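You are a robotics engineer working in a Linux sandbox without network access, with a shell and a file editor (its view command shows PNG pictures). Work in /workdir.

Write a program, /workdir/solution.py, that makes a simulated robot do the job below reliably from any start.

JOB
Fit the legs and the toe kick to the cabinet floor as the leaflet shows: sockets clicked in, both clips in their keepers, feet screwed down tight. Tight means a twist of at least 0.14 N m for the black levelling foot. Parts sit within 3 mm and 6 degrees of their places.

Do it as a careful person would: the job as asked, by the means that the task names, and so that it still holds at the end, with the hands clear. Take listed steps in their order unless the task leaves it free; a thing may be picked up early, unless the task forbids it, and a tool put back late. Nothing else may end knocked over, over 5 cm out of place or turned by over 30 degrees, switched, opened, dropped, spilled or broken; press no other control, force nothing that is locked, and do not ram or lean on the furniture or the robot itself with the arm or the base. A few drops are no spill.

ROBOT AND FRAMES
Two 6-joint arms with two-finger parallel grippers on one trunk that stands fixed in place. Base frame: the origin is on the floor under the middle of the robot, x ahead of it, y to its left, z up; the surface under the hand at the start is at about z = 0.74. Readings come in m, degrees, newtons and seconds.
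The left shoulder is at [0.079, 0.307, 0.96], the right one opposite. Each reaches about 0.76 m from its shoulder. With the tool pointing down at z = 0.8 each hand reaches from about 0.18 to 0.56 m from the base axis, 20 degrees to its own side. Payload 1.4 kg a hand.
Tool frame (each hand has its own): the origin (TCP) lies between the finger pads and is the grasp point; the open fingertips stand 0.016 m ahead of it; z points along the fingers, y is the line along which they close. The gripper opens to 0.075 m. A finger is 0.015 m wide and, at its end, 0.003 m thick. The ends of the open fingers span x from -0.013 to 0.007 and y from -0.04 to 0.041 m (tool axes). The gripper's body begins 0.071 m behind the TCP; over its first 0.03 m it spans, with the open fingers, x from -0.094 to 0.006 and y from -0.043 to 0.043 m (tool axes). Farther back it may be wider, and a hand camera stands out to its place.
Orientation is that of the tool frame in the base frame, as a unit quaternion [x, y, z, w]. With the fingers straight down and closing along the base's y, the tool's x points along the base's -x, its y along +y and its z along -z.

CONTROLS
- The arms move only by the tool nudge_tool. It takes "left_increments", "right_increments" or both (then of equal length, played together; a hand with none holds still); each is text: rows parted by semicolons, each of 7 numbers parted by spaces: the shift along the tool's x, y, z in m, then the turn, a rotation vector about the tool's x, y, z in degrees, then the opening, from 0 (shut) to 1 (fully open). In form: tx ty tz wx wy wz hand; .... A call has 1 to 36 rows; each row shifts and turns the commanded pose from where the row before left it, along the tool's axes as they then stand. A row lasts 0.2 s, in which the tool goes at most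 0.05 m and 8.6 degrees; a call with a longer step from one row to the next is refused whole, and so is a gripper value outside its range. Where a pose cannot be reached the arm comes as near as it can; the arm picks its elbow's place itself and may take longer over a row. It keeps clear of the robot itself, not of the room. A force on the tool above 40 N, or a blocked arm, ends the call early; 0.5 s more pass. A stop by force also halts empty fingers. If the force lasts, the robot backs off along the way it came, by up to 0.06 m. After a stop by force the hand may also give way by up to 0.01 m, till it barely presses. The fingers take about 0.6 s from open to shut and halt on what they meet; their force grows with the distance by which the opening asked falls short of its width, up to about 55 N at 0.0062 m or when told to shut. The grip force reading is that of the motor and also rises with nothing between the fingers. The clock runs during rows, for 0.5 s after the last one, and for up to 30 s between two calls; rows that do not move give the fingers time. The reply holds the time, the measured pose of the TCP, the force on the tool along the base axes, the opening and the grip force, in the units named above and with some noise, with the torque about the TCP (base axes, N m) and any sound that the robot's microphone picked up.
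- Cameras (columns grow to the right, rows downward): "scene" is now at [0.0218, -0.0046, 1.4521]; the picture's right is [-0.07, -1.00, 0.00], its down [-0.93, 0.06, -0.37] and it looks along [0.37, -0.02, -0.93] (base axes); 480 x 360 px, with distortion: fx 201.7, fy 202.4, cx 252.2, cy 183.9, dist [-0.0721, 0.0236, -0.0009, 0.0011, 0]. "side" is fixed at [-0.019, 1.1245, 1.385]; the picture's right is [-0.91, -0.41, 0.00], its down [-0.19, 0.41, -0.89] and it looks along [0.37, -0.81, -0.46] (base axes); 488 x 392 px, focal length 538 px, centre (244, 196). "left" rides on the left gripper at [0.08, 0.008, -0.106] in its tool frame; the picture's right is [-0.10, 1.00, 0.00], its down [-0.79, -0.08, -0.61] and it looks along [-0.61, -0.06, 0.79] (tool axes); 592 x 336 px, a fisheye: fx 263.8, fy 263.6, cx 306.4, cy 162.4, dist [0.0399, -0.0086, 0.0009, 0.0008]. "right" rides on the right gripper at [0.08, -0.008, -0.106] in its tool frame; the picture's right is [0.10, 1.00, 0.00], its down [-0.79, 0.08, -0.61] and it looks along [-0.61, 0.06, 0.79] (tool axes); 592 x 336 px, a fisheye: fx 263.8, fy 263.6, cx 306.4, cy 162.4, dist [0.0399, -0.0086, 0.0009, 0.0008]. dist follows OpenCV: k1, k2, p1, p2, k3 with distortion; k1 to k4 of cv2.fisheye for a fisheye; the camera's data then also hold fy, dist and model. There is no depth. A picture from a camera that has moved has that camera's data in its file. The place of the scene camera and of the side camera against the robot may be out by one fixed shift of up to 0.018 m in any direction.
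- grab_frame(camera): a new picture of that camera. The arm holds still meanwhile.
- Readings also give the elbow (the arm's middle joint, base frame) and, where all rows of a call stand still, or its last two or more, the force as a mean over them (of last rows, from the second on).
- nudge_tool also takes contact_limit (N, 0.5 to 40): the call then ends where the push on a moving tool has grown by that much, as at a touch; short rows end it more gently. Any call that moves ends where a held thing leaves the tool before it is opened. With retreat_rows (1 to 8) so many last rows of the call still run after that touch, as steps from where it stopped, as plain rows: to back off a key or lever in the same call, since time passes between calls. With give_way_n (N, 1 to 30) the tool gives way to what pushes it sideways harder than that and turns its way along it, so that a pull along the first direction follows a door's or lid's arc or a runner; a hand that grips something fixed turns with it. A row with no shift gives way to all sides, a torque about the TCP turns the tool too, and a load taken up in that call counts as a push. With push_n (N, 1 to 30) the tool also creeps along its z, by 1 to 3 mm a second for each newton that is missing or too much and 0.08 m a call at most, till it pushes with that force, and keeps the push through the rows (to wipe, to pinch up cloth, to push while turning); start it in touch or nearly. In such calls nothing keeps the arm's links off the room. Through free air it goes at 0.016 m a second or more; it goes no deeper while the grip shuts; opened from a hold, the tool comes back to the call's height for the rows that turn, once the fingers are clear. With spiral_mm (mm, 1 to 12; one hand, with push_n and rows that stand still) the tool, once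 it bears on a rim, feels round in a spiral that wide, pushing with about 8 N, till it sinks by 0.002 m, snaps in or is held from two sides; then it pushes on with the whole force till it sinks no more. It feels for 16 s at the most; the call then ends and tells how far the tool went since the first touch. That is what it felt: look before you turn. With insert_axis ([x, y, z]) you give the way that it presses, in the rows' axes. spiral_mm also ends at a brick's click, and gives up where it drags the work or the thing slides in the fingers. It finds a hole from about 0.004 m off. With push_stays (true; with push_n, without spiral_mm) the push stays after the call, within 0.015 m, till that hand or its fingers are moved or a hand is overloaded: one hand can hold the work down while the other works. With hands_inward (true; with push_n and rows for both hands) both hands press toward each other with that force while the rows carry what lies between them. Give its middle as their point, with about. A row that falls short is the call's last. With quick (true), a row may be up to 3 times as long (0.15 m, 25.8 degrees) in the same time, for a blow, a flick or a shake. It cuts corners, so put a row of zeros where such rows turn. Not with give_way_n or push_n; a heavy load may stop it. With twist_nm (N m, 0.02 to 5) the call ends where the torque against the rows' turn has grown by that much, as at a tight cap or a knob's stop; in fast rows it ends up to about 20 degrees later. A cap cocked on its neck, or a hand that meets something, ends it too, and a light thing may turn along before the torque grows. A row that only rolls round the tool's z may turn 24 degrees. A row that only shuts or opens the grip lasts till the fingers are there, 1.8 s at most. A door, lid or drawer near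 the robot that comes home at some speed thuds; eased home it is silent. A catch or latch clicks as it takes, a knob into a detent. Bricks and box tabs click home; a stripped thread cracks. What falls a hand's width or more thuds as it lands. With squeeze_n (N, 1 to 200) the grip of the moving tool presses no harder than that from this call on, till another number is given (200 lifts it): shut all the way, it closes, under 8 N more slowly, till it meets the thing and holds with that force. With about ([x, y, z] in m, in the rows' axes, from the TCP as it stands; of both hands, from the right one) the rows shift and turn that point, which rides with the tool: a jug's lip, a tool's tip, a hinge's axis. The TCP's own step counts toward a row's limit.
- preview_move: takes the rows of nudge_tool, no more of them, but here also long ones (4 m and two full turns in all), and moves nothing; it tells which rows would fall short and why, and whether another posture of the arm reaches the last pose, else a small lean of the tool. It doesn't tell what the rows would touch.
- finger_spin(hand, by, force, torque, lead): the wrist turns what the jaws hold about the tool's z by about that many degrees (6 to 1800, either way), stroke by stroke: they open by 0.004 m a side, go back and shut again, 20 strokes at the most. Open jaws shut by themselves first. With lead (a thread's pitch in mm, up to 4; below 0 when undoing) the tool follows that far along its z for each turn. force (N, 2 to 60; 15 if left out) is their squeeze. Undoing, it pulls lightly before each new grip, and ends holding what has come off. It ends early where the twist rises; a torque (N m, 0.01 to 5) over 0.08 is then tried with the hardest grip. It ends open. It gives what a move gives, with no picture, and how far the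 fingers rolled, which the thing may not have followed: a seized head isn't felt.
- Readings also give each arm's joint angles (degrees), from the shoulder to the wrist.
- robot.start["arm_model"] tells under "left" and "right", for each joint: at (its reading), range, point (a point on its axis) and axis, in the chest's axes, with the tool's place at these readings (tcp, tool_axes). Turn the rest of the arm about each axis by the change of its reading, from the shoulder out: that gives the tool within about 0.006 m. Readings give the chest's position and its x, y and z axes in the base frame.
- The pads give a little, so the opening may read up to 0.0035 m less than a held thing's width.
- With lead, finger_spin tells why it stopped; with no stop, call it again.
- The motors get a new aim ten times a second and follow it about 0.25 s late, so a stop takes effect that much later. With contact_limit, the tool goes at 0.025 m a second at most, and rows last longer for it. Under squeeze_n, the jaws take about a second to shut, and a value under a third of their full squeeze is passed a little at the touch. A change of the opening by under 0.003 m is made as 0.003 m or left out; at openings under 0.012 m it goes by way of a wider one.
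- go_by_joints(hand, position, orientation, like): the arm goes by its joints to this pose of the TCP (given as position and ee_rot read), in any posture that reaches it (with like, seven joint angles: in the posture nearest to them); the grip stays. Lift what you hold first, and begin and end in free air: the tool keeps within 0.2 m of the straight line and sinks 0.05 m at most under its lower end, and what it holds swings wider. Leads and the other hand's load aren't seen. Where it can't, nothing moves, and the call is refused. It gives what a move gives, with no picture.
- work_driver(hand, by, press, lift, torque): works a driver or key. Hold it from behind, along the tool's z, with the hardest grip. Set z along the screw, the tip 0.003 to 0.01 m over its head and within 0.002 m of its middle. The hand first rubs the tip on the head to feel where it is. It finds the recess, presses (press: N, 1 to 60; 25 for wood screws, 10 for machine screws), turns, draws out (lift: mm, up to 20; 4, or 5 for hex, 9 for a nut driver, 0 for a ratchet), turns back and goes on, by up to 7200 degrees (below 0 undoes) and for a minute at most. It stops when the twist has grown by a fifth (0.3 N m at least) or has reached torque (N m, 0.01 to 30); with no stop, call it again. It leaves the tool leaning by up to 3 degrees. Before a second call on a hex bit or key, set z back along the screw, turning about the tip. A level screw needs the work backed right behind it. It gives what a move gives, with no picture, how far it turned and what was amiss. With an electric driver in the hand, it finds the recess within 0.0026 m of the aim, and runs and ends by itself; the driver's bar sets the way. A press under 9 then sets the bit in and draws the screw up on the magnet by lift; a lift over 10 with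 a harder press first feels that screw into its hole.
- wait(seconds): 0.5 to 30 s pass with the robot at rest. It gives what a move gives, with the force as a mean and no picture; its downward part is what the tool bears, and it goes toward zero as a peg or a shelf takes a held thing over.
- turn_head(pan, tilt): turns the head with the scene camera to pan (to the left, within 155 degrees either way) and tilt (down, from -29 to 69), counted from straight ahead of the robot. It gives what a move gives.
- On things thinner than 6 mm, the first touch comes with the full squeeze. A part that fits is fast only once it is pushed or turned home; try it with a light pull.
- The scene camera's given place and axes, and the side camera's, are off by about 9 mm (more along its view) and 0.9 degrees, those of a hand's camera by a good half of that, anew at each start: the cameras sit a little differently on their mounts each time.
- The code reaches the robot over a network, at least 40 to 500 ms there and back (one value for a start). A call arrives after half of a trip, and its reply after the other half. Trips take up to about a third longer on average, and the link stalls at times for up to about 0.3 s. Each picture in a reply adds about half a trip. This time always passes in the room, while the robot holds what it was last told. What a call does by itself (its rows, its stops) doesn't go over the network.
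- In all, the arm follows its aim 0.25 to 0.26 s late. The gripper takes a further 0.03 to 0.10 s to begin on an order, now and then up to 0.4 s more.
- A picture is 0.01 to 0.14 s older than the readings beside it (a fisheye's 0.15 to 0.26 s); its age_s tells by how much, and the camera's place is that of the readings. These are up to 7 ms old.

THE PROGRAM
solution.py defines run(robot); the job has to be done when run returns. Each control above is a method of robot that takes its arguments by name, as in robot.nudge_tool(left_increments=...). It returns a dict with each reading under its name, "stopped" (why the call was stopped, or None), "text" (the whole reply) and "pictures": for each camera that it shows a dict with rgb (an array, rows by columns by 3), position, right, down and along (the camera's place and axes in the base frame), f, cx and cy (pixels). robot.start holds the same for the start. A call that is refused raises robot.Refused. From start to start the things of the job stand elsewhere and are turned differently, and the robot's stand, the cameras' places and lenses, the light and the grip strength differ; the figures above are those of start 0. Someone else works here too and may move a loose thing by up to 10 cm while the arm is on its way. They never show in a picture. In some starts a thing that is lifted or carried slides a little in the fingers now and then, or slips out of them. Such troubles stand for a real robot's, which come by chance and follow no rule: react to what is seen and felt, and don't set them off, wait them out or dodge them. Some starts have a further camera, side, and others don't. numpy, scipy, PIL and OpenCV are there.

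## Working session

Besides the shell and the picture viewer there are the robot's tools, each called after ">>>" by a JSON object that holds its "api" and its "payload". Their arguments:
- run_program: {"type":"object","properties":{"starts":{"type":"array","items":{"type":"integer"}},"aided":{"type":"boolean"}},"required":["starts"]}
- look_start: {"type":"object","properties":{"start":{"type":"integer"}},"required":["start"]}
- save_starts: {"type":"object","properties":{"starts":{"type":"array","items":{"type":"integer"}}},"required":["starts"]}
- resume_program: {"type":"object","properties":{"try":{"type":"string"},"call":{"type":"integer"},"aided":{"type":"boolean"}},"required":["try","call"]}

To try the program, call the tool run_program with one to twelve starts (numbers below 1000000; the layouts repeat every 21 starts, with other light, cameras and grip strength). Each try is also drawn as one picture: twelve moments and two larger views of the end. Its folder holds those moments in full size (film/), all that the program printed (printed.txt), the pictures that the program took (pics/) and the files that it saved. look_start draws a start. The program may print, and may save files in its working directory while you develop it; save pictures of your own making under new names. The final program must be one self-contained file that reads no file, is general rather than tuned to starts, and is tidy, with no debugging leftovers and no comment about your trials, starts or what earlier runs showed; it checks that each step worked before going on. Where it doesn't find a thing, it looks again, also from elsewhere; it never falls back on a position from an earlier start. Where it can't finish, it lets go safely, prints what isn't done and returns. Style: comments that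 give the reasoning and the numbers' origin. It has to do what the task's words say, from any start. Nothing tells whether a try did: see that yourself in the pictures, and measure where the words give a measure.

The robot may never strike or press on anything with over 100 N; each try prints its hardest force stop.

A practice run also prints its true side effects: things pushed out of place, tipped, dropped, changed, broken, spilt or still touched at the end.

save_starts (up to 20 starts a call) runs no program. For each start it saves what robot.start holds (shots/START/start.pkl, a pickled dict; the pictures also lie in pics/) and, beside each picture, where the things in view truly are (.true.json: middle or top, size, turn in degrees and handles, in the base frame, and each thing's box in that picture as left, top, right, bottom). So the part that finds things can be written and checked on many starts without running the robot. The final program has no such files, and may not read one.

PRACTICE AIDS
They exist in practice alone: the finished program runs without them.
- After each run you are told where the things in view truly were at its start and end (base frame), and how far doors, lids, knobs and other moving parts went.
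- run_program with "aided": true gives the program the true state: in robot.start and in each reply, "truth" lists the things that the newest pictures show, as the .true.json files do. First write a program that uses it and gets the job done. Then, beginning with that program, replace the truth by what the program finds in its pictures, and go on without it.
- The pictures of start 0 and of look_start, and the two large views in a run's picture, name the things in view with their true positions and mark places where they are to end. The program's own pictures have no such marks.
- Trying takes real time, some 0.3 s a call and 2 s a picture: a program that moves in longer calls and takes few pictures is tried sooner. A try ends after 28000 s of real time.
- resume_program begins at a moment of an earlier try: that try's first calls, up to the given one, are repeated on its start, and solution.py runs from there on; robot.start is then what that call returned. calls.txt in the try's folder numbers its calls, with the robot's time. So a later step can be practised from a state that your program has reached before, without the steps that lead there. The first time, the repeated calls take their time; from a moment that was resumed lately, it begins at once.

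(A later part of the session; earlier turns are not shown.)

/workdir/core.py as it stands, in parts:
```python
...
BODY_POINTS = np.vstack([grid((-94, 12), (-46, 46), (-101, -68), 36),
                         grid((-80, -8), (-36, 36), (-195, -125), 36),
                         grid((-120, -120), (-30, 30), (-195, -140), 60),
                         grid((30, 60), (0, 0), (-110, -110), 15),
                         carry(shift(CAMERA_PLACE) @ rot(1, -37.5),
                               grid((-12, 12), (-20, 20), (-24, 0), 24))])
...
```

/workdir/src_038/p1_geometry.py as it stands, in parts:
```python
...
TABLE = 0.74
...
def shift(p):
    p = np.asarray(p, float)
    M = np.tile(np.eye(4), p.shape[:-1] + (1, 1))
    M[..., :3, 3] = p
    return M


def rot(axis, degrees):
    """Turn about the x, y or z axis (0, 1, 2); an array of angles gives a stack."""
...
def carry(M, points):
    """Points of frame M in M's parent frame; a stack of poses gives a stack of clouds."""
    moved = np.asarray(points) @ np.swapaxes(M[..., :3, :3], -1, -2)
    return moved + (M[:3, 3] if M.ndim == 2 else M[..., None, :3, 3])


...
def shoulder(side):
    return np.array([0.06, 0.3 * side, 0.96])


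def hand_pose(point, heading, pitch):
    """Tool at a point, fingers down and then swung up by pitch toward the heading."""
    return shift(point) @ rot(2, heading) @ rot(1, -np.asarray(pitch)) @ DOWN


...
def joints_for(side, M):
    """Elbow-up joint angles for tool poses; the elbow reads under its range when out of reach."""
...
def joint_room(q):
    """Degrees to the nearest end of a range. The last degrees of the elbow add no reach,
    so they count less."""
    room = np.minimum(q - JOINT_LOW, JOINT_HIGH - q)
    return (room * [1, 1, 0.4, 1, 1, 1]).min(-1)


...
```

```bash
cd /workdir && sed -n '/^class Scene/,$p' src/p5_world.py
```

```text
class Scene:
    """What is known of the table, and the ways to learn it from pictures."""

    def __init__(self, robot):
        self.robot, self.calibration = robot, Calibration()
        self.arms, self.things, self.mats = {}, [], {}
        self.mat = self.fixed = None
        self.numbers = itertools.count()
        self.snapped, self.last_loss = False, np.array([0.2, 0, TABLE])

    @property
    def panel(self):
        return self.calibration.pose

    def loose(self, kind=None):
        return [t for t in self.things if t.holder is None and kind in (None, t.kind)]

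    def missing(self):
        return [k for k in LEAFLET_ORDER if sum(t.kind is k for t in self.things) < k.count]

    def heights(self, without=()):
        heights = self.fixed.copy()
        stamp(heights, PANEL, self.panel)
        for thing in self.things:
            if thing not in without and thing.holder in (None, self.calibration):
                stamp(heights, thing.kind.shape, thing.pose)
        return heights

    def support(self, point):
        """Height of the level on which a thing at this point would rest."""
        x, y, _ = np.abs(carry(inverse(self.panel), point))
        return self.panel[2, 3] if x < 0.19 and y < 0.12 else TABLE

    def picture(self, name):
        arm = self.arms.get(name)
        if arm:
            # A picture is up to 0.26 s old, and a stretched arm is slow to come to rest.
            arm.call("wait", seconds=0.5 if arm.joints[2] > 45 else 2)
        view = View(self.robot.grab_frame(camera=name)["pictures"][name], self.mats.get(name))
        view.name, view.number, self.mats[name] = name, next(self.numbers), view.mat
        if arm:
            view.joints, view.tool, view.width = arm.joints, arm.read_pose, arm.width
            view.given = arm.read_pose @ arm.mount
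            self.calibration.moved(name, arm.joints)
        view.pose = self.calibration.camera(view)
        return view

    def standing(self, without=()):
        """All that is known, with its pose."""
        posed = [(PLATFORM, LEVEL)] + [(t.kind.shape, t.pose) for t in self.things if t not in without]
        if self.calibration.panel is not None and PANEL not in without:
            posed.append((PANEL, self.panel))
        return posed

    def bodies(self, view, without=()):
        """All that is known to stand in a picture, posed in its camera's frame."""
        posed = [(shape, inverse(view.pose) @ X) for shape, X in self.standing(without)]
        if view.name in SIDES:
            tool = self.calibration.tool_in(view)
            posed.append((HOUSING, tool))
            posed += [(FINGERS[s], tool @ shift([0, s * view.width / 2, 0])) for s in FINGERS]
        return [(shape, X) for shape, X in posed if carry(X, shape.middle)[2] > -shape.radius]

    # -- calibrating

    def see_fingers(self, view):
        """The fingers' place in the picture tells how the camera sits on its mount."""
        X, cov = self.calibration.expect(self.calibration.tool_in, view)
        fit = best_fit(view, finger_pair(view.width), X, cov + spread(0.3, 0.1), [(HOUSING, X)], 10)
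        if fit.quality > 0.45:
            self.calibration.learn(self.calibration.tool_in, view, fit)

    def see_platform(self, view):
        """The robot's own platform tells how the head camera sits."""
        X, cov = self.calibration.expect(self.calibration.base_in, view)
        fit = max((Fit(view, PLATFORM, X, 1.5 * cov, seed=seed) for seed in range(8)), key=lambda f: f.score)
        if fit.quality > 0.5:
            # The arms hide its ends, so the fit says little of its place along the front edge.
            fit.info = np.linalg.inv(np.linalg.inv(fit.info + np.eye(6)) + spread((0, 25, 0), 0))
            self.calibration.learn(self.calibration.base_in, view, fit)

    def fit_panel(self, view, slack=(0.3, 0.05)):
        X, cov = self.calibration.expect(self.calibration.panel_in, view)
        cov = 1.5 * cov + spread((slack[0], slack[0], 0.3), (0.05, 0.05, slack[1])) + spread_in(spread(2, 0.3), X)
        return best_fit(view, PANEL, X, cov, self.bodies(view, [PANEL]), 5, enough=0.55)

    def see_panel(self, view):
        """Calibrate on the panel, allowing for a shove if it is not where it was.
        None if too little of it can show in this picture."""
        for slack in ((0.3, 0.05), (4, 1.5)):
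            fit = self.fit_panel(view, slack)
            if fit.outline.weight.sum() < 40:
                return None
            if fit.quality > 0.45 and fit.score > 0.4:
                if slack[0] > 1:
                    self.calibration.loosen_panel(*slack)
                self.calibration.learn(self.calibration.panel_in, view, fit)
                return True
        return False

    # -- the whole table, from the head

    def from_above(self, view, layer, z):
        """A layer of the picture as a map of the level z."""
        uv = view.show(np.dstack([MAP_XY, np.full(MAP_SHAPE, z)])).astype(np.float32)
        return cv2.remap(layer.astype(np.float32), uv, None, cv2.INTER_LINEAR)

    def map_mat(self, view):
        """The mat, and the leaflet: the large white area that reaches into it from behind."""
        green = np.uint8(self.from_above(view, view.classes[MAT], TABLE) > 0.5)
        green = cv2.morphologyEx(green, cv2.MORPH_OPEN, disc(6))
        mat = filled(green & largest(cv2.dilate(green, disc(30))))
        # It may go on for some 6 cm where the platform hides it.
        hidden = self.from_above(view, view.cover([(PLATFORM, inverse(view.pose))], 3), TABLE) > 0.5
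        mat |= hidden & np.roll(mat, -30, 0)
        white = (self.from_above(view, view.classes[WHITE], TABLE) > 0.5) & mat & (MAP_XY[..., 0] > 0.4)
        self.leaflet = np.uint8(filled(largest(cv2.morphologyEx(np.uint8(white), cv2.MORPH_CLOSE, disc(3)))))
        self.mat = cv2.erode(np.uint8(mat), disc(5)) > cv2.dilate(self.leaflet, disc(3))

    def find_panel(self, view):
        """The best match of a wooden rectangle, then the way round that suits its holes."""
        wood = self.from_above(view, view.classes[WOOD], TABLE + PANEL_THICKNESS) * self.mat
        wood, matches = wood[::2, ::2].astype(np.float32), []
        for heading in range(0, 180, 3):
            x, y, _ = np.abs(carry(rot(2, -heading), grid((-240, 240), (-240, 240), (0, 0), 4))).T
            outside = np.maximum(x - 0.19, y - 0.12).reshape(121, 121)
            match = cv2.filter2D(wood, -1, np.float32(np.where(outside < 0, 1, -1.0 * (outside < 0.016))))
            matches.append((match.max(), heading, np.unravel_index(match.argmax(), match.shape)))
        _, heading, cell = max(matches)
        X = shift([*MAP_XY[::2, ::2][cell], TABLE + PANEL_THICKNESS]) @ rot(2, heading)
        holes = mm(*((x + peg, y, 0) for x, y in SOCKET_PLACES for peg in (-24, 24)))
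        cov, others = spread((4, 4, 8), (0.7, 0.7, 1.5)), self.bodies(view, [PANEL, *self.things])
        fit = best_fit(view, PANEL, inverse(view.pose) @ X, cov, others)
        if self.calibration.panel is None:
            half = min(rot(2, [0, 180]),
                       key=lambda R: lookup(view.tone, view.pixels(carry(fit.X @ R, holes)))[:, 0].sum())
        else:
            half = min(rot(2, [0, 180]), key=lambda R: gap(X @ R, self.panel)[1])
        fit = best_fit(view, PANEL, fit.X @ half, cov, others)
        if fit.quality < 0.35:
            raise Trouble("the panel is not to be seen")
        self.calibration.set_panel(X @ half)
        self.calibration.learn(self.calibration.panel_in, view, fit)

    def map_fixtures(self, view):
        """Heights of what never moves: the table, the wooden holders, the leaflet and the robot."""
        self.fixed = np.full(MAP_SHAPE, TABLE, np.float32)
        wood = view.classes[WOOD] * ~view.cover(self.bodies(view, self.loose(SOCKETS) + self.loose(FEET)), 3)
        wood = ((self.from_above(view, wood, TABLE + 0.012) > 0.5) & self.mat).astype(np.uint8)
        wood = cv2.morphologyEx(cv2.morphologyEx(wood, cv2.MORPH_OPEN, disc(3)), cv2.MORPH_CLOSE, disc(13))
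        # The sockets' rack is broad and 14 mm high, the feet's channel narrow and 19 mm.
        rack = cv2.dilate(cv2.morphologyEx(wood, cv2.MORPH_OPEN, disc(14)), disc(8))
        self.fixed += wood * np.where(rack, 0.014, 0.019)
        # The leaflet leans back by about 35 degrees and is 0.25 m high.
        behind = np.cumsum(cv2.dilate(self.leaflet, disc(2)), 0) * CELL
        behind = np.where(behind > 0, np.cumsum(behind > 0, 0) * CELL, 0)
        self.fixed += np.where(behind > 0, np.minimum(0.02 + 1.7 * behind, 0.3), 0)
        stamp(self.fixed, PLATFORM, LEVEL)
        stamp(self.fixed, ARM_BASES, LEVEL)

    # -- single things

    def see(self, view, thing, *slacks, least=0.42):
        """Measure a thing near its known pose. True if the picture bears it out. A wider slack
        is tried unless a narrower one has fitted plainly, and has to fit distinctly better."""
        guess, best = inverse(view.pose) @ thing.pose, None
        held = thing.holder in self.arms.values()
        # The glossy board, and a part in the hand's shade, take on the colours around them.
        colour = 0.3 if thing.kind is BOARDS or held else 0.6
        for slack in slacks:
            fit = best_fit(view, thing.kind.shape, guess, thing.cov + slack, self.bodies(view, [thing]), 3)
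            if fit.score > least and fit.support > 15 and fit.colours()[0] > colour:
                best, least = fit, fit.score + 0.05
                if fit.score > 0.68:
                    break
        if best is None:
            return False
        if not (held and thing.kind is BOARDS):
            best = best.scanned(thing.kind.subtle)
        X = best.X.copy()
        if thing.kind in (SOCKETS, LEGS, CLIPS):
            # From near by, their bevelled edges make these seem 1.3 mm farther off than they are.
            X[:3, 3] -= 0.0013 * unit(carry(X, thing.kind.shape.middle))
        thing.put(view.pose @ X)
        thing.cov, thing.seen_from, thing.seen_in = best.narrowed(), norm(X[:3, 3]), view.number
        return True

    def see_standing(self, view, thing):
        """Measure a thing that is known to stand upright on the table or the panel. A view that
        shows little must not undo a better one, so it is first taken not to have moved."""
        X = thing.pose
        thing.put(shift([*X[:2, 3], self.support(X[:3, 3])]) @ rot(2, thing.heading))
        thing.cov[2:5] = thing.cov[:, 2:5] = 0
        return self.see(view, thing, spread((0.3, 1, 0.5), (0.15, 0.15, 0.3)), spread((6, 6, 0.5), (0.15, 0.15, 3)),
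                        least=0.48)

    def unhidden(self, eye, thing, bodies):
        """Which of a thing's points these bodies leave in sight of an eye."""
        points = carry(inverse(eye) @ thing.pose, thing.kind.points)
        return cast([(shape, inverse(eye) @ X) for shape, X in bodies], unit(points))[0] > norm(points) - 0.003

    def in_view(self, view, thing):
        """The share of a thing that nothing known hides and that lies inside the picture."""
        points = carry(inverse(view.pose) @ thing.pose, thing.kind.points)
        bodies = [(shape, view.pose @ X) for shape, X in self.bodies(view, [thing])]
        return (self.unhidden(view.pose, thing, bodies) & view.inside(view.pixels(points)) & (points[:, 2] > 0)).mean()

    def has_left(self, view, thing):
        """Whether a thing's place is in plain view and lacks its colour."""
        mask = view.silhouette(thing.kind.shape, inverse(view.pose) @ thing.pose) > 0
        return self.in_view(view, thing) > 0.6 and view.likeness(thing.kind.shape)[mask].mean() < 0.45

    def resting_slack(self, thing, millimetres, degrees):
        """Doubt about a resting thing: mostly in its place and heading."""
        return spread_in(spread((millimetres, millimetres, 1.5), (1, 1, degrees)),
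                         inverse(upright(thing.pose)))

    def review(self, view, wanted=None, near=0.42):
        """Measure again the loose things in plain view, and a wanted one even if it is partly
        hidden; forget those that are not there, and find those that are missing."""
        doubted = []
        for thing in sorted(self.loose(), key=lambda t: norm(t.middle - view.pose[:3, 3])):
            distance = norm(thing.middle - view.pose[:3, 3])
            shown = self.in_view(view, thing) if distance < near else 0
            if thing.kind is BOARDS:
                if shown > 0.2:
                    self.see_standing(view, thing)
            # Kind and rest are decided anew whenever the camera has come much nearer.
            elif shown > (0.4 if thing is wanted else 0.8) and (
                    distance < 0.7 * thing.seen_from
                    or not self.see(view, thing, self.resting_slack(thing, 2.5, 3), least=0.5)):
                self.things.remove(thing)
                doubted.append(thing)
        self.find(view, SMALL_KINDS, near)
        # Against the leaflet or the panel a part is hard to find afresh. It is kept if it still
        # fits, and for two more looks if at least its colour is still there.
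        for thing in doubted:
            if all(norm(other.middle - thing.middle) > 0.035 for other in self.loose()):
                fits = self.see(view, thing, self.resting_slack(thing, 5, 8), least=0.55)
                thing.doubts = 0 if fits else thing.doubts + 1
                if fits or (thing.doubts < 3 and not self.has_left(view, thing)):
                    self.things.append(thing)
        # A leg, foot or clip that seems nearly upright is so exactly, as nothing could prop it.
        for thing in self.loose():
            if thing.seen_in == view.number and thing.kind in (LEGS, FEET, CLIPS) and tilt(thing.pose) < 9:
                middle = thing.kind.shape.middle
                thing.put(shift(thing.middle) @ rot(2, thing.heading) @ shift(-middle))

    def find(self, view, kinds, near):
        """Explain the blobs of these kinds' colours that no known thing accounts for."""
        uv = np.dstack(np.meshgrid(*(np.arange(1.5, n, 4) for n in view.size)))
        ground = view.on_level(uv, TABLE + 0.015)
        allowed = self.mat[cells(ground)] & view.inside(uv, 0) & (norm(ground - view.pose[:3, 3]) < near + 0.15)
        allowed = np.kron(allowed, np.ones((4, 4), bool)) \
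            & ~view.cover(self.bodies(view, [] if kinds == (BOARDS,) else [PANEL]), 2)
        tried = np.zeros_like(allowed)
        likeness = np.max([view.likeness(k.shape) for k in kinds], 0)
        for _ in range(24):
            mask = cv2.morphologyEx(np.uint8((likeness > 0.5) & allowed & ~tried), cv2.MORPH_OPEN,
                                    disc(3 if view.fisheye else 1))
            blob = largest(mask)
            if not blob.any():
                return
            centre = np.argwhere(blob).mean(0)[::-1]
            reach = norm(view.on_level(centre, TABLE + 0.02) - view.pose[:3, 3])
            # The smallest part, a clip on its side, shows some 900 square mm.
            small = blob.sum() * (reach / view.focal[0]) ** 2 < 4e-4
            thing = None if small or reach > near else self.explain(view, blob, allowed, kinds)
            if thing is None:
                tried |= blob
                continue
            thing.seen_in = view.number
            self.add(thing)
            allowed &= ~view.cover([(thing.kind.shape, inverse(view.pose) @ thing.pose)], 2)
            if kinds == (BOARDS,):
                return

    def add(self, thing):
        """Two things cannot share a place; and one too many means that another has gone."""
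        for old in self.loose():
            if norm(old.middle - thing.middle) < (0.06 if old.seen_from > 0.6 > thing.seen_from
                                                  and old.kind is thing.kind else 0.025):
                self.things.remove(old)
        self.things.append(thing)

    def explain(self, view, blob, allowed, kinds):
        """The kind and resting pose that best explain a blob, or a part of it."""
        x, y, w, h = cv2.boundingRect(np.uint8(blob))
        centre, to_camera = np.argwhere(blob).mean(0)[::-1], inverse(view.pose)
        floor = self.support(view.on_level(centre, TABLE + 0.03))
        others, fits = self.bodies(view), []
        for kind in kinds:
            shape, likeness = kind.shape, view.likeness(kind.shape)
            if (likeness[blob] > 0.7).mean() < 0.15:
                continue
            pixels = view.focal[0] / norm(view.on_level(centre, floor + 0.04) - view.pose[:3, 3])
            half = int(1.25 * shape.radius * pixels) + 2
            votes = np.pad((2 * likeness - 1) * allowed, half).astype(np.float32)
            window, matches = votes[y:y + h + 2 * half, x:x + w + 2 * half], []
            for R, unusual in kind.poses(3 if kind is BOARDS else 15):
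                middle = carry(R, shape.middle)

                def pose_at(uv):
                    return shift(view.on_level(uv, floor + middle[2]) - middle) @ R

                template = view.silhouette(shape, to_camera @ pose_at(centre), centre - half, (2 * half + 1,) * 2)
                match = cv2.matchTemplate(window, np.float32(template), cv2.TM_CCORR)
                _, most, _, at = cv2.minMaxLoc(match)
                matches.append((most / blob.sum() - unusual, unusual, pose_at(np.add(at, (x, y)) * 1.0)))
            chosen = []
            for value, unusual, X in sorted(matches, key=lambda m: -m[0]):
                if len(chosen) < 4 and all(min(gap(X @ S, Y)[1] for S in kind.alike) > 22 for Y in chosen):
                    chosen.append(X)
                    fits.append((value, unusual, kind, X))
        best = None
        for value, unusual, kind, X in sorted(fits, key=lambda f: -f[0])[:7]:
            turn = 2 if kind is BOARDS else 7
            cov = spread_in(spread((3, 3, 4), (2, 2, turn)), inverse(upright(X) @ shift(kind.shape.middle)))
            fit = Fit(view, kind.shape, to_camera @ X, cov, others, 3)
            share, shown, shading = fit.colours()
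            mask = view.silhouette(kind.shape, fit.X) * allowed
            value = ((2 * view.likeness(kind.shape) - 1) * mask).sum() / blob.sum()
            value = 0.7 * value + fit.score + 0.5 * share + 0.3 * shading - unusual
            if fit.score > 0.42 and share > 0.7 and shown > 0.55 and fit.support > 10 + 15 * view.fisheye \
                    and (best is None or value > best[0]):
                best = value, kind, fit
        if best is None:
            return None
        kind, fit = best[1], best[2].scanned(best[1].subtle)
        return Thing(kind, view.pose @ fit.X, fit.narrowed(), norm(fit.X[:3, 3]))
```

```bash
cd /workdir && cat runs/03[19]*/log.txt | grep "== result leg" | sed 's/.*TRUE//; s/  */ /g' | awk '{print}' | cut -c1-40 | sort | uniq -c | sort -k1nr | awk '{printf "%s; ", $0}' | sed 's/  */ /g' | cut -c1-2500; echo; sed -n '/STEP socket/,$p' runs/039_start35/log.txt | grep -n "" | sed -n '/SCOOP/,$p' | sed 's/  */ /g; s/\[ /[/g; s/ \]/]/g' | cut -c1-190 | head -90
```

```text
 1 [ 0. -0.6 0. ] y-0 t0; 1 [ 0. -0.7 0. ] y0 t0; 1 [ 0.1 -0.3 0. ] y-1 t0; 1 [ 0.1 -0.3 0. ] y0 t0; 1 [ 0.1 -0.4 0. ] y-2 t0; 1 [ 0.3 -0.5 0. ] y1 t0; 1 [ 0.4 -0.1 0. ] y-0 t0; 1 [ 0.4 -0.6 0. ] y-0 t0; 1 [ 0.5 -0.7 0. ] y-1 t0; 1 [ 0.8 -0.3 0. ] y0 t0; 1 [ 0.8 -0.5 0. ] y-0 t0; 1 [ 0.8 -0.6 0. ] y-0 t0; 1 [-0. 0.3 0. ] y-1 t0; 1 [-0. 0.9 0. ] y-0 t0; 1 [-0.1 -0.4 0. ] y-0 t0; 1 [-0.1 -0.4 0. ] y0 t0; 1 [-0.1 0.2 0. ] y0 t0; 1 [-0.1 0.5 0. ] y1 t0; 1 [-0.2 -0.1 0. ] y-0 t0; 1 [-0.2 -0.1 0. ] y-1 t0; 1 [-0.2 -0.3 0. ] y0 t0; 1 [-0.2 -0.3 0. ] y1 t0; 1 [-0.2 -0.6 0. ] y-2 t0; 1 [-0.2 0.3 0. ] y-1 t0; 1 [-0.2 0.3 0. ] y1 t0; 1 [-0.3 0.2 0. ] y-0 t0; 1 [-0.4 -0.3 0. ] y-2 t0; 1 [-0.4 -0.7 0. ] y0 t0; 1 [-0.4 0.3 0. ] y-1 t0; 1 [-0.5 0.7 0. ] y0 t0; 1 [-0.7 0.5 0. ]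 y-0 t0; 1 [-0.7 0.9 0. ] y0 t0; 1 [-0.8 -0.5 0. ] y-0 t0; 1 [-0.8 0.2 0. ] y1 t0; 1 [0. 0.6 0. ] y-1 t0; 1 [0.1 0.2 0. ] y-0 t0; 1 [0.1 0.3 0. ] y-0 t0; 1 [0.1 0.3 0. ] y0 t0; 1 [0.3 1. 0. ] y-1 t0; 1 [0.4 0.6 0. ] y1 t0; 1 [0.6 1.7 0. ] y0 t0; 

138: 311 plan SCOOP socket [780 -166 756] right c22.4 w37 lean60 [11.3 74.3 62.1 -15.2 7.1 90.] [-65.6 -24.5 -0.]
139: 318 picture 32 right call 183
140: 319 add clip [1 3 -1] y0 t0/0 d0.15
141: 320 add socket [1 4 0] y1 t1/0 d0.24
142: 320 plan SCOOP socket [782 -163 756] right c21.4 w37 lean60 [8.2 75.3 59.7 -12.1 18.6 97.1] [-68.7 -40.9 -0.]
143: 320 CHECKPOINT 183
144: 320 == draw_nearer call 183
145: 323 settle 2 [0.9 0.1 0.7] [0.2 -0.1 0.1]
146: 332 picture 33 right call 194
147: 332 learn panel_in q0.89 s0.89 n272 [0.4 0.4 0.1] [0.1 0.1 0.1] off [-0.1 0.3 0.3 -1.3 1.1 4.4] panel err [0.3 1.4 -0.4] 0.2
148: 332 see True q0.78 s0.78 n119 c0.97 [0.5 1.1 0.9] [-0. -0.1 -0.2] clip [0 3 -1] y-0 t0/0 d0.23
149: 332 add socket [-2 1 0] y0 t31/31 d0.32
150: 332 == done draw_nearer [525.3 103.4 757.6] [-0. -0. 85.2] panel err [0.3 1.4 -0.4] 0.2
151: 333 plan SCOOP socket [786 -171 756] right c22.4 w48 lean60 [11.3 76.3 57.5 -12.6 6.8 89.8] [-65.7 -24. -0.]
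152: 337 picture 34 right call 197
153: 337 see True q0.74 s0.73 n185 c0.81 [0.6 2.2 0.] [0.2 -0.5 0.6] socket [-2 3 1] y0 t31/31 d0.23
154: 338 add clip [1 4 -1] y0 t0/0 d0.15
155: 338 plan SCOOP socket [786 -169 757] right c22.5 w48 lean60 [11.4 76.4 57. -12.2 6.8 89.8] [-65.7 -24.2 -0.]
156: 338 CHECKPOINT 197
157: 338 == draw_nearer call 197
158: 341 settle 4 [0.9 -1.9 -1.2] [0. 0. 0.1]
159: 348 picture 35 right call 210
160: 348 learn panel_in q0.90 s0.90 n270 [-1.4 -1.7 -0.5] [0. 0.1 -0.1] off [0. 0.2 0.3 -1.2 1.2 4.4] panel err [0.5 1.1 -0.4] 0.2
161: 348 see True q0.80 s0.79 n112 c0.99 [-1.1 2.2 0.6] [0.1 -0.3 -0.1] clip [0 2 -1] y-0 t0/0 d0.22
162: 349 add socket [-3 0 0] y1 t31/31 d0.31
163: 350 == done draw_nearer [525.5 103.1 757.6] [-0. -0. 85.2] panel err [0.5 1.1 -0.4] 0.2
164: 350 plan SCOOP socket [786 -172 756] right c22.4 w48 lean60 [11.1 76.3 57.6 -12.7 6.7 89.8] [-65.8 -24. -0.]
165: 353 picture 36 right call 213
166: 353 see True q0.72 s0.71 n179 c0.82 [1.4 3.5 -1.3] [0. -0.4 0.1] socket [-2 4 1] y1 t31/31 d0.23
167: 354 add clip [1 5 -2] y0 t0/0 d0.15
168: 354 plan SCOOP socket [787 -168 757] right c21.8 w48 lean60 [3.2 83.2 42.4 -3.5 13.9 -85.9] [-75. -27.7 -0.]
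169: 359 picture 37 right call 216
170: 359 see True q0.65 s0.64 n150 c0.87 [1.3 -3. 0.7] [-0.4 -0.1 0.] socket [-1 1 0] y1 t31/31 d0.23
171: 359 plan SCOOP socket [788 -171 756] right c21.5 w48 lean60 [9. 78.4 53.1 -10.1 -8.6 -99.2] [-80. -0. -0.]
172: 361 picture 38 right call 219
173: 361 see True q0.57 s0.57 n137 c0.87 [0.3 0.8 0.7] [0.3 -0.2 -0.6] socket [0 1 1] y0 t31/31 d0.22
174: 362 plan SCOOP socket [789 -171 757] right c21.5 w48 lean60 [9. 78.3 53. -9.9 -8.6 -99.2] [-80. -0.1 -0.]
175: 362 CHECKPOINT 219
176: 362 == draw_nearer call 219
177: 365 settle 4 [0.5 -0.2 -0.7] [-0.1 -0.2 -0.]
178: 374 picture 39 right call 232
179: 374 learn panel_in q0.90 s0.90 n289 [-1.7 0.4 -0.2] [0. 0.1 0.1] off [-0. 0.2 0.3 -1.3 1.1 4.3] panel err [0.5 0.9 -0.4] 0.2
180: 374 see True q0.77 s0.76 n118 c0.99 [-1.7 2.5 1.2] [0. -0.2 -0.1] clip [0 2 0] y-0 t0/0 d0.23
181: 375 add socket [-3 1 0] y1 t31/31 d0.32
182: 375 == done draw_nearer [525.5 102.9 757.6] [-0. -0. 85.2] panel err [0.5 0.9 -0.4] 0.2
183: 375 plan SCOOP socket [799 -172 756] right c20.7 w49 lean60 [8.8 81.6 46. -6.3 -8.7 -99.] [-90. 0.3 -0.]
184: 379 picture 40 right call 235
185: 379 see True q0.62 s0.62 n147 c0.88 [1.5 0.4 -0.3] [0.3 -0.7 -0.3] socket [-1 1 0] y0 t31/31 d0.23
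186: 379 plan SCOOP socket [801 -172 756] right c20.6 w48 lean60 [10.9 80.8 47.8 -7.4 6.8 89.8] [-84.7 -30.5 -0.]
187: 384 picture 41 right call 239
188: 384 see True q0.71 s0.71 n187 c0.82 [-0.9 2.4 -0.] [0.1 -0. 0.6] socket [-2 3 1] y1 t31/31 d0.23
189: 385 add clip [1 4 -1] y-0 t0/0 d0.15
190: 385 plan SCOOP socket [800 -170 757] right c20.6 w48 lean60 [11.1 80.5 48.1 -7.4 6.8 89.8] [-84.6 -30.7 -0.]
191: 385 CHECKPOINT 239
192: 385 == draw_nearer call 239
193: 389 settle 4 [1.4 -0.6 1.4] [-0. -0.4 0.]
194: 397 picture 42 right call 252
195: 397 learn panel_in q0.90 s0.89 n267 [-0.6 -1.1 0.] [0. -0. -0.1] off [0. 0.2 0.4 -1.2 1.1 4.4] panel err [0.6 0.8 -0.4] 0.2
196: 397 see True q0.80 s0.80 n118 c0.99 [-1.7 2.2 1.] [0.1 -0.1 -0.1] clip [0 1 0] y-0 t0/0 d0.22
197: 398 add socket [-1 1 0] y0 t31/31 d0.33
198: 399 == done draw_nearer [525.6 102.8 757.6] [-0. -0. 85.2] panel err [0.6 0.8 -0.4] 0.2
199: 399 plan SCOOP socket [802 -170 756] right c20.7 w49 lean60 [11. 81.4 46.5 -6.7 6.8 89.8] [-84.6 -30.7 -0.]
200: 403 picture 43 right call 255
201: 403 add clip [1 5 -2] y-0 t0/0 d0.15
202: 404 add socket [0 6 0] y0 t32/31 d0.24
203: 404 plan SCOOP socket [803 -165 756] right c21.7 w49 lean60 [11.3 82.2 44.9 -5.9 6.8 89.8] [-75. -27.7 -0.]
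204: 404 CHECKPOINT 255
205: 404 == draw_nearer call 255
206: 408 settle 3 [-0.3 0.6 -0.2] [-0.2 -0.2 -0.2]
207: 419 picture 44 right call 267
208: 420 learn panel_in q0.91 s0.91 n269 [-0.4 -1.6 -0.1] [-0. -0. -0.1] off [0. 0.2 0.4 -1.2 1.1 4.5] panel err [0.7 0.7 -0.4] 0.2
209: 420 see True q0.84 s0.83 n119 c1.00 [-2.5 2.2 0.8] [0. -0.2 0.1] clip [1 1 -1] y-0 t0/0 d0.22
210: 420 add socket [-1 0 0] y0 t30/31 d0.32
211: 421 == done draw_nearer [525.7 102.7 757.6] [0. -0. 85.2] panel err [0.7 0.7 -0.4] 0.2
212: 421 plan SCOOP socket [807 -168 756] right c21.8 w49 lean60 [11. 83.3 42.6 -4.7 6.8 89.8] [-75.2 -27.4 -0.]
213: 424 picture 45 right call 270
214: 425 see True q0.72 s0.70 n184 c0.82 [-1. 4.1 -1.1] [0.8 -0.4 1.2] socket [-2 4 1] y1 t31/31 d0.23
215: 425 add clip [1 5 -2] y0 t0/0 d0.15
216: 426 plan SCOOP socket [806 -164 757] right c20.8 w48 lean60 [11.4 83.3 42.3 -4.4 6.8 89.8] [-84.4 -31.3 -0.]
217: 426 CHECKPOINT 270
218: 426 == draw_nearer call 270
219: 429 settle 4 [-0. -0.3 -0.4] [0.2 -0.2 0.1]
220: 438 picture 46 right call 283
221: 438 learn panel_in q0.90 s0.90 n268 [-0.9 -1.4 -0.2] [0.1 0. -0.1] off [0. 0.2 0.4 -1.3 1.2 4.4] panel err [0.8 0.6 -0.4] 0.2
222: 438 see True q0.79 s0.78 n112 c0.99 [-2.2 2.2 1.] [0. -0.3 -0.3] clip [1 1 -1] y-0 t0/0 d0.22
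223: 440 add socket [-2 0 0] y0 t30/31 d0.33
224: 440 == done draw_nearer [525.8 102.6 757.6] [0. -0. 85.2] panel err [0.8 0.6 -0.4] 0.2
225: 441 plan SCOOP socket [809 -167 756] right c20.9 w49 lean60 [11.1 84.1 40.7 -3.7 6.7 89.8] [-84.5 -30.9 -0.]
226: 444 picture 47 right call 286
227: 445 add clip [1 5 -1] y-0 t0/0 d0.15
```

```bash
cd /workdir && cat src/p4_kinds.py; sed -n '/^SOCKET = /,/^LEG = /p;/^CLIP = /,/^BOARD/p;/^FINGER/,$p' src/p2_shapes.py | head -120; S=1.4 python3 mv.py 039_start35:32 039_start35:33 039_start35:34 039_start35:39 >/dev/null
```

```text
# ------------------------------------------------------------------------------------ grasps

# The middle of the pads' last 16 mm, in the tool frame: this point goes on the part.
PAD = mm(-2, 0, 8)
FULL_OPENING = 0.075


def grid(x, y, z, step):
    """Points that fill a box (mm)."""
    axes = [np.linspace(a, b, int(np.ceil(abs(b - a) / step)) + 1) for a, b in (x, y, z)]
    return mm(*itertools.product(*axes))


def finger_points():
    """Points on a finger's outside, closer together toward the tip."""
    sections = np.array(FINGER_SECTIONS)[::-1]
    rings = []
    for z in (16.5, 12.5, 7, 0, -9, -20, -32, -45, -57, -66):
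        back, front, thick = (np.interp(z, sections[:, 0], sections[:, k]) for k in (1, 2, 3))
        rings.append(grid((back, front), (0, thick), (z, z), 7 if z > -10 else 22))
    return np.vstack(rings)


FINGER_POINTS = finger_points()
CAMERA_PLACE = mm(80, 0, -106)
# Housing, wrist motors, and the camera (a 24 mm cube, on either side) with its stalk.
BODY_POINTS = np.vstack([grid((-94, 12), (-46, 46), (-101, -68), 36),
                         grid((-80, -8), (-36, 36), (-195, -125), 36),
                         grid((-120, -120), (-30, 30), (-195, -140), 60),
                         grid((30, 60), (0, 0), (-110, -110), 15),
                         carry(shift(CAMERA_PLACE) @ rot(1, -37.5),
                               grid((-12, 12), (-20, 20), (-24, 0), 24))])


def hand_points(opening):
    one = FINGER_POINTS + [0, opening / 2, 0]
    return np.vstack([one, one * [1, -1, 1], BODY_POINTS])


class Kind:
    """A kind of part: how it can lie and how it can be held.

    Order: how many turns about its z leave it the same (24 stands for round).
    Stroke: how far it goes down from its first touch to its seat (mm).
    Rests: (turn from upright, period of its heading, how unusual it is).
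    Pinches: (heading of the closing line, point between the pads in mm, width in mm, cost);
    those that cost more than 1 are too weak for fitting and serve to bring a part nearer.
    Subtle: changes of its pose that only a small piece of its outline shows.
    """

    def __init__(self, name, shape, count, order, stroke, rests, pinches, subtle=()):
        self.name, self.shape, self.count, self.stroke = name, shape, count, stroke / 1000
        self.subtle = subtle
        self.alike = rot(2, np.arange(order) * 360 / order)
        self.rests = [(shift(-carry(R, shape.points)[:, 2].min() * UP) @ R, period, unusual)
                      for R, period, unusual in rests]
        self.points = np.vstack([run[0] for solid in shape.solids
                                 for run in solid.edges(UP, max(0.008, shape.radius / 12))])
        hulls = [ConvexHull(solid.points).equations for solid in shape.solids]
        grasps, widths, costs = [], [], []
        for (heading, point, width, cost), flip in itertools.product(pinches, (0, 180)):
            if (heading + flip) % 360 >= 360 / order:
                continue
            # Every way round the closing line on which the hand itself is clear of the part.
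            ring = hand_pose(mm(*point), heading + flip - 90, np.arange(-180, 180, 7.5)) @ shift(-PAD)
            cloud = carry(ring, hand_points(width / 1000 + 0.004))
            inside = [(cloud @ h[:, :3].T + h[:, 3]).max(-1).min(-1) < 0.0007 for h in hulls]
            for grasp in ring[~np.any(inside, 0)]:
                grasps.append(grasp)
                widths.append(width / 1000)
                costs.append(cost)
        self.grasps, self.widths, self.costs = np.array(grasps), np.array(widths), np.array(costs)
        # Seen from less than some 30 degrees off its axis, a part hides its lower end and its lean.
        eyes = unit(carry(self.grasps, [CAMERA_PLACE])[:, 0])
        self.blindness = np.maximum(32 - np.degrees(np.arccos(eyes[:, 2])), 0) / 5 * (stroke > 0)

    def held_as(self, X, width):
        """This kind with only the one grasp in which a hand has it."""
        kind = copy.copy(self)
        kind.grasps, kind.widths, kind.costs = inverse(X)[None], np.array([width]), np.zeros(1)
        return kind

    def poses(self, step):
        """Its resting poses on a level at the origin, each with how unusual it is."""
        return [(rot(2, heading) @ R, unusual) for R, period, unusual in self.rests
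                for heading in np.arange(0, period, step)]


# A socket balances on its pegs or leans on them and the plate's edge, by 31 degrees.
SOCKETS = Kind("socket", SOCKET, 4, 2, 11,
               [(LEVEL, 180, 0), (rot(0, 31), 360, 0.02), (rot(0, 92), 360, 0.08), (rot(0, 180), 180, 0.08)],
               [(0, (0, 0, 18), 42.4, 0), (90, (0, 0, 17), 42.4, 0.3)]
               + [(0, (0, y, 18), 42.4, 3) for y in (-14, 14)]
               + [(90, (x, 0, 18), 42.4, 3) for x in (-14, 14)])
LEGS = Kind("leg", LEG, 4, 4, 16,
            [(LEVEL, 90, 0), (rot(0, 180), 90, 0.08)]
            + [(rot(0, 90) @ rot(2, roll), 360, 0.08) for roll in (0, 30, 60)],
            [(heading, (0, 0, 56), 32, 0) for heading in range(0, 90, 15)],
            subtle=rot(2, np.arange(-42, 46, 6)))
# A foot stands on its stud, or leans on stud and rim by 45 degrees.
FEET = Kind("foot", FOOT, 4, 24, 14.6,
            [(LEVEL, 1, 0), (rot(0, 45), 360, 0.05), (rot(0, 90), 360, 0.08), (rot(0, 180), 1, 0.1)],
            [(0, (0, 0, 24.5), 47.6, 0)])
CLIPS = Kind("clip", CLIP, 2, 1, 62,
             [(LEVEL, 360, 0), (rot(0, 180), 360, 0.08)]
             + [(rot(1, 90 * side) @ rot(2, 15 * side), 360, 0.08) for side in (1, -1)],
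             [(heading, (0, 0, 12.5), 42.6, abs(heading) / 60) for heading in range(-45, 46, 15)]
             + [(0, (0, -36, 13), 20, 2)])
BOARDS = Kind("toe kick", BOARD, 1, 1, 0,
              [(LEVEL, 360, 0)],
              [(90, (x, 0, z), 16, abs(x) / 40 + (z - 60) / 60) for x in (-24, -12, 0, 12, 24) for z in (60, 72)]
              + [(0, (x, 17.5, 25), 28, 4) for x in (-130, 130)],
              subtle=shift(grid((-60, 60), (0, 0), (0, 0), 2.5)))
SMALL_KINDS = (SOCKETS, LEGS, FEET, CLIPS)
LEAFLET_ORDER = (SOCKETS, LEGS, BOARDS, CLIPS, FEET)


class Thing:
    """A part. X is its pose in its holder: the base (None), a hand or the panel."""

    def __init__(self, kind, X, cov, seen_from):
        self.kind, self.X, self.cov, self.holder = kind, X, cov, None
        self.seen_from, self.seen_in, self.doubts, self.done = seen_from, None, 0, False

    @property
    def pose(self):
        return self.X if self.holder is None else self.holder.pose @ self.X

    @property
    def middle(self):
        return carry(self.pose, self.kind.shape.middle)

    @property
    def heading(self):
        return np.degrees(np.arctan2(self.pose[1, 0], self.pose[0, 0]))

    @property
    def tip(self):
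        """Its lower end, in its holder's frame."""
        return carry(self.X, self.kind.shape.points[:, 2].min() * UP)

    def put(self, pose):
        self.X = pose if self.holder is None else inverse(self.holder.pose) @ pose

    def hand_to(self, holder):
        pose, self.holder = self.pose, holder
        self.put(pose)
SOCKET = Shape([box((-34.8, 34.8), (-21.8, 21.8), (0, 4.5), BLACK)]
               + [box(*sides[::order], (4.5, 22), BLACK) for order in (1, -1)
                  for sides in (((-21, 21), (13.2, 21)), ((-21, 21), (-21, -13.2)))]
               + [Tube((x, 0), 4, (-7, 0), BLACK) for x in (-24, 24)]
               + [Ball((x, 0, -7), 4, BLACK) for x in (-24, 24)], DARK)
LEG = Shape([box((-11, 11), (-11, 11), (0, 16), GREY), Tube((0, 0), 15.9, (16, 77.7), GREY, 10.4)],
CLIP = Shape([Tube((0, 0), 21.3, (0, 20), BLUE, 16.5), box((-10.2, 10.2), (-42.8, -18), (15.5, 20), BLUE),
              box((-10.2, 10.2), (-42.8, -38.5), (0, 15.5), BLUE)], {BLUE: 1})
KEEPERS = mm((-130, 14, 0), (130, 14, 0))
# Brown front and top, bare back with a loop, the keeper, for each front leg.
BOARD = Shape([box((-190, 190), (-7.3, 7.8), (0, 84.5), WOOD),
FINGER_SECTIONS = [(16.5, 2, 4, 3.4), (12.5, -9.5, 4.4, 3.8), (-13, -26, 7, 6.5),
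                   (-45, -47, 10.3, 16), (-57, -62, 11.5, 20), (-66, -92, 12, 21)]


def finger(side, sections):
    rings = [[(x, side * y, z) for x in (back, front) for y in (0, thick)]
             for z, back, front, thick in sections]
    return [Convex(mm(*itertools.chain(*rings[k:k + 3])), FINGER)
            for k in range(0, len(rings) - 1, 2)]


HAND_LOOKS = {BLACK: 1, GREY: 1, BROWN: 0.7}
FINGERS = {side: Shape(finger(side, FINGER_SECTIONS[:5]), HAND_LOOKS) for side in (1, -1)}
# Wider than the real housing: what lies near its outline is left out of all fits.
HOUSING = Shape([box((-94, 14), (-68, 68), (-130, -53), FINGER)], HAND_LOOKS)


def finger_pair(width):
    """Both fingers as one shape, to find the camera's place on its mount."""
    return Shape([Convex(s.points + [0, side * width / 2, 0], FINGER)
                  for side in FINGERS for s in FINGERS[side].solids], HAND_LOOKS)
```

View /workdir/tmp/a.png

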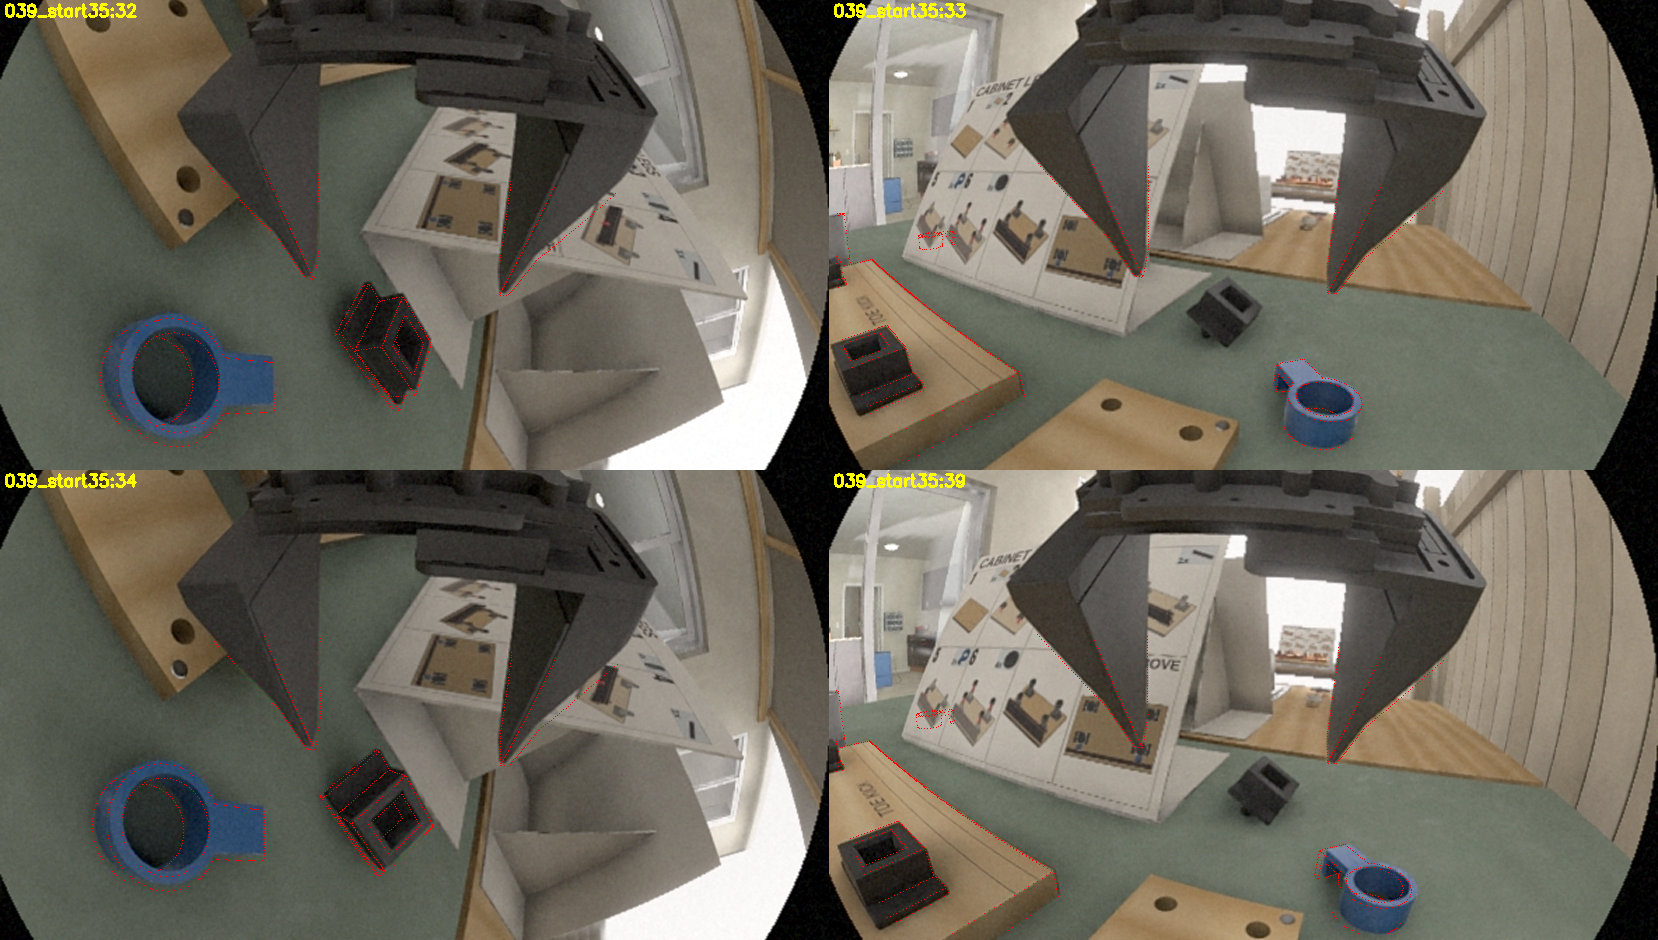

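```bash
cd /workdir && sed -n '/^def hand_pose/,$p' src/p1_geometry.py | head -120; cat > t42.py <<'E'
from rv import *
import rv; rv.log=lambda *a:None
rs=np.arange(0.55,0.85,0.002)
for tipz in (0.005,0.015,0.028):
  print('tip z',tipz)
  for roll in (0,20,35,50,70,90):
    out=[]
    for lean in (40,45,48,52,56,60,65,70):
        tips=shoulder(-1)*[1,1,0]+np.outer(rs,[1,0,0])+[0,0,TABLE+tipz]
        T=hand_pose(tips,0,lean)@rot(2,roll)@shift([0,0,-0.0165])
        q=joints_for(-1,T); room=joint_room(q)
        low=(carry(T[0],BODY_POINTS)[:,2].min()-TABLE)*1000
        out.append('%d: %3.0f/%3.0f (%3.0f)'%(lean,rs[room>2].max()*1000 if (room>2).any() else 0, rs[q[:,2]>12].max()*1000,low))
    print(roll,' '.join(out))
E
python3 t42.py 2>&1 | tail -30
```

```text
def hand_pose(point, heading, pitch):
    """Tool at a point, fingers down and then swung up by pitch toward the heading."""
    return shift(point) @ rot(2, heading) @ rot(1, -np.asarray(pitch)) @ DOWN


def arm_chain(side, q):
    """Elbow, wrist pitch axis, wrist centre and tool pose for joint angles q."""
    q = np.asarray(q, float)
    pitch = 180 - q[..., 1:4].sum(-1)
    a = np.radians(np.stack([q[..., 1], q[..., 1] + q[..., 2] - ELBOW_KINK, 180 - pitch], -1))
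    links = np.array([UPPER_ARM, FOREARM, WRIST_LINK])
    out, up = 0.02 + np.cumsum(links * np.sin(a), -1), np.cumsum(links * np.cos(a), -1)
    azimuth = np.radians(q[..., :1])
    points = shoulder(side) + np.stack([out * np.cos(azimuth), out * np.sin(azimuth), up], -1)
    tool = (shift(points[..., 2, :]) @ rot(2, q[..., 0]) @ rot(1, -pitch) @ rot(0, q[..., 4])
            @ rot(2, q[..., 5]) @ DOWN @ shift(WRIST_TO_TCP))
    return points, tool


def tool_at(side, q):
    return arm_chain(side, q)[1]


def joints_for(side, M):
    """Elbow-up joint angles for tool poses; the elbow reads under its range when out of reach."""
    R = M[..., :3, :3]
    w = M[..., :3, 3] - R @ WRIST_TO_TCP - shoulder(side)
    azimuth = np.arctan2(w[..., 1], w[..., 0])
    c, s = np.cos(azimuth)[..., None], np.sin(azimuth)[..., None]
    ahead, across = c * R[..., 0, :] + s * R[..., 1, :], c * R[..., 1, :] - s * R[..., 0, :]
    pitch = np.arctan2(ahead[..., 2], -R[..., 2, 2])
    out = norm(w[..., :2]) - 0.02 - WRIST_LINK * np.sin(pitch)
    up = w[..., 2] + WRIST_LINK * np.cos(pitch)
    cosine = (out ** 2 + up ** 2 - UPPER_ARM ** 2 - FOREARM ** 2) / (2 * UPPER_ARM * FOREARM)
    bend = np.arccos(np.clip(cosine, -1, 1))
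    lift = np.arctan2(out, up) - np.arctan2(FOREARM * np.sin(bend),
                                            UPPER_ARM + FOREARM * np.cos(bend))
    elbow = bend + np.radians(ELBOW_KINK) - np.maximum(cosine - 1, 0)
    return np.degrees(np.stack([azimuth, lift, elbow, np.pi - pitch - lift - elbow,
                                np.arcsin(np.clip(across[..., 2], -1, 1)),
                                np.arctan2(-across[..., 0], across[..., 1])], -1))


def joint_room(q):
    """Degrees to the nearest end of a range. The last degrees of the elbow add no reach,
    so they count less."""
    room = np.minimum(q - JOINT_LOW, JOINT_HIGH - q)
    return (room * [1, 1, 0.4, 1, 1, 1]).min(-1)


def jacobian(side, q, point):
    """Shift of a point of the tool and turn of the tool (base axes) for a radian of each joint."""
    M = tool_at(side, q)
    moved = tool_at(side, q + np.degrees(1e-5) * np.eye(6))
    turned = moved[:, :3, :3] @ M[:3, :3].T
    return np.vstack([(carry(moved, [point])[:, 0] - carry(M, point)).T,
                      turned[:, 2, 1], turned[:, 0, 2], turned[:, 1, 0]]) / 1e-5
tip z 0.005
0 40: 662/670 ( 36) 45: 682/690 ( 23) 48: 692/700 ( 16) 52: 706/714 (  5) 56: 718/726 ( -6) 60: 728/738 (-18) 65: 740/750 (-33) 70: 750/758 (-47)
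20 40: 664/672 ( 35) 45: 682/692 ( 22) 48: 694/702 ( 14) 52: 706/716 (  4) 56: 720/728 ( -7) 60: 730/738 (-19) 65: 742/750 (-33) 70: 750/758 (-47)
35 40: 668/676 ( 39) 45: 686/694 ( 26) 48: 696/706 ( 19) 52: 710/718 (  9) 56: 722/730 ( -1) 60: 732/740 (-12) 65: 742/750 (-26) 70: 750/760 (-40)
50 40: 674/682 ( 42) 45: 692/700 ( 34) 48: 702/710 ( 28) 52: 714/722 ( 19) 56: 724/734 (  9) 60: 734/742 ( -1) 65: 744/752 (-13) 70: 752/760 (-26)
70 40: 682/692 ( 39) 45: 700/708 ( 31) 48: 710/718 ( 26) 52: 720/728 ( 20) 56: 730/738 ( 13) 60: 738/748 (  6) 65: 748/756 ( -2) 70: 752/762 (-11)
90 40: 694/702 ( 40) 45: 710/718 ( 32) 48: 718/726 ( 27) 52: 728/736 ( 21) 56: 738/746 ( 14) 60: 744/752 (  7) 65: 750/760 ( -1) 70: 754/764 ( -9)
tip z 0.015
0 40: 662/670 ( 46) 45: 682/690 ( 33) 48: 692/700 ( 26) 52: 706/714 ( 15) 56: 718/726 (  4) 60: 730/738 ( -8) 65: 742/750 (-23) 70: 752/760 (-37)
20 40: 664/672 ( 45) 45: 682/692 ( 32) 48: 694/702 ( 24) 52: 708/716 ( 14) 56: 720/728 (  3) 60: 730/740 ( -9) 65: 742/750 (-23) 70: 752/760 (-37)
35 40: 668/676 ( 49) 45: 686/694 ( 36) 48: 696/706 ( 29) 52: 710/718 ( 19) 56: 722/730 (  9) 60: 732/742 ( -2) 65: 744/752 (-16) 70: 752/760 (-30)
50 40: 674/682 ( 52) 45: 692/700 ( 44) 48: 702/710 ( 38) 52: 714/722 ( 29) 56: 726/734 ( 19) 60: 736/744 (  9) 65: 746/754 ( -3) 70: 754/762 (-16)
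70 40: 682/692 ( 49) 45: 700/708 ( 41) 48: 710/718 ( 36) 52: 722/730 ( 30) 56: 732/740 ( 23) 60: 740/748 ( 16) 65: 748/758 (  8) 70: 756/764 ( -1)
90 40: 694/702 ( 50) 45: 710/718 ( 42) 48: 718/728 ( 37) 52: 730/738 ( 31) 56: 738/746 ( 24) 60: 746/754 ( 17) 65: 752/762 (  9) 70: 756/766 (  1)
tip z 0.028
0 40: 662/670 ( 59) 45: 680/690 ( 46) 48: 692/700 ( 39) 52: 706/714 ( 28) 56: 718/728 ( 17) 60: 730/738 (  5) 65: 744/752 (-10) 70: 754/762 (-24)
20 40: 664/672 ( 58) 45: 682/690 ( 45) 48: 694/702 ( 37) 52: 708/716 ( 27) 56: 720/728 ( 16) 60: 732/740 (  4) 65: 744/752 (-10) 70: 754/762 (-24)
35 40: 666/676 ( 62) 45: 686/694 ( 49) 48: 696/706 ( 42) 52: 710/718 ( 32) 56: 722/732 ( 22) 60: 734/742 ( 11) 65: 746/754 ( -3) 70: 754/762 (-17)
50 40: 672/682 ( 65) 45: 692/700 ( 57) 48: 702/710 ( 51) 52: 714/724 ( 42) 56: 726/734 ( 32) 60: 736/746 ( 22) 65: 748/756 ( 10) 70: 756/764 ( -3)
70 40: 682/692 ( 62) 45: 700/708 ( 54) 48: 710/718 ( 49) 52: 722/730 ( 43) 56: 732/740 ( 36) 60: 742/750 ( 29) 65: 750/760 ( 21) 70: 758/766 ( 12)
90 40: 694/702 ( 63) 45: 710/718 ( 55) 48: 720/728 ( 50) 52: 730/738 ( 44) 56: 740/748 ( 37) 60: 748/756 ( 30) 65: 756/764 ( 22) 70: 760/768 ( 14)
```

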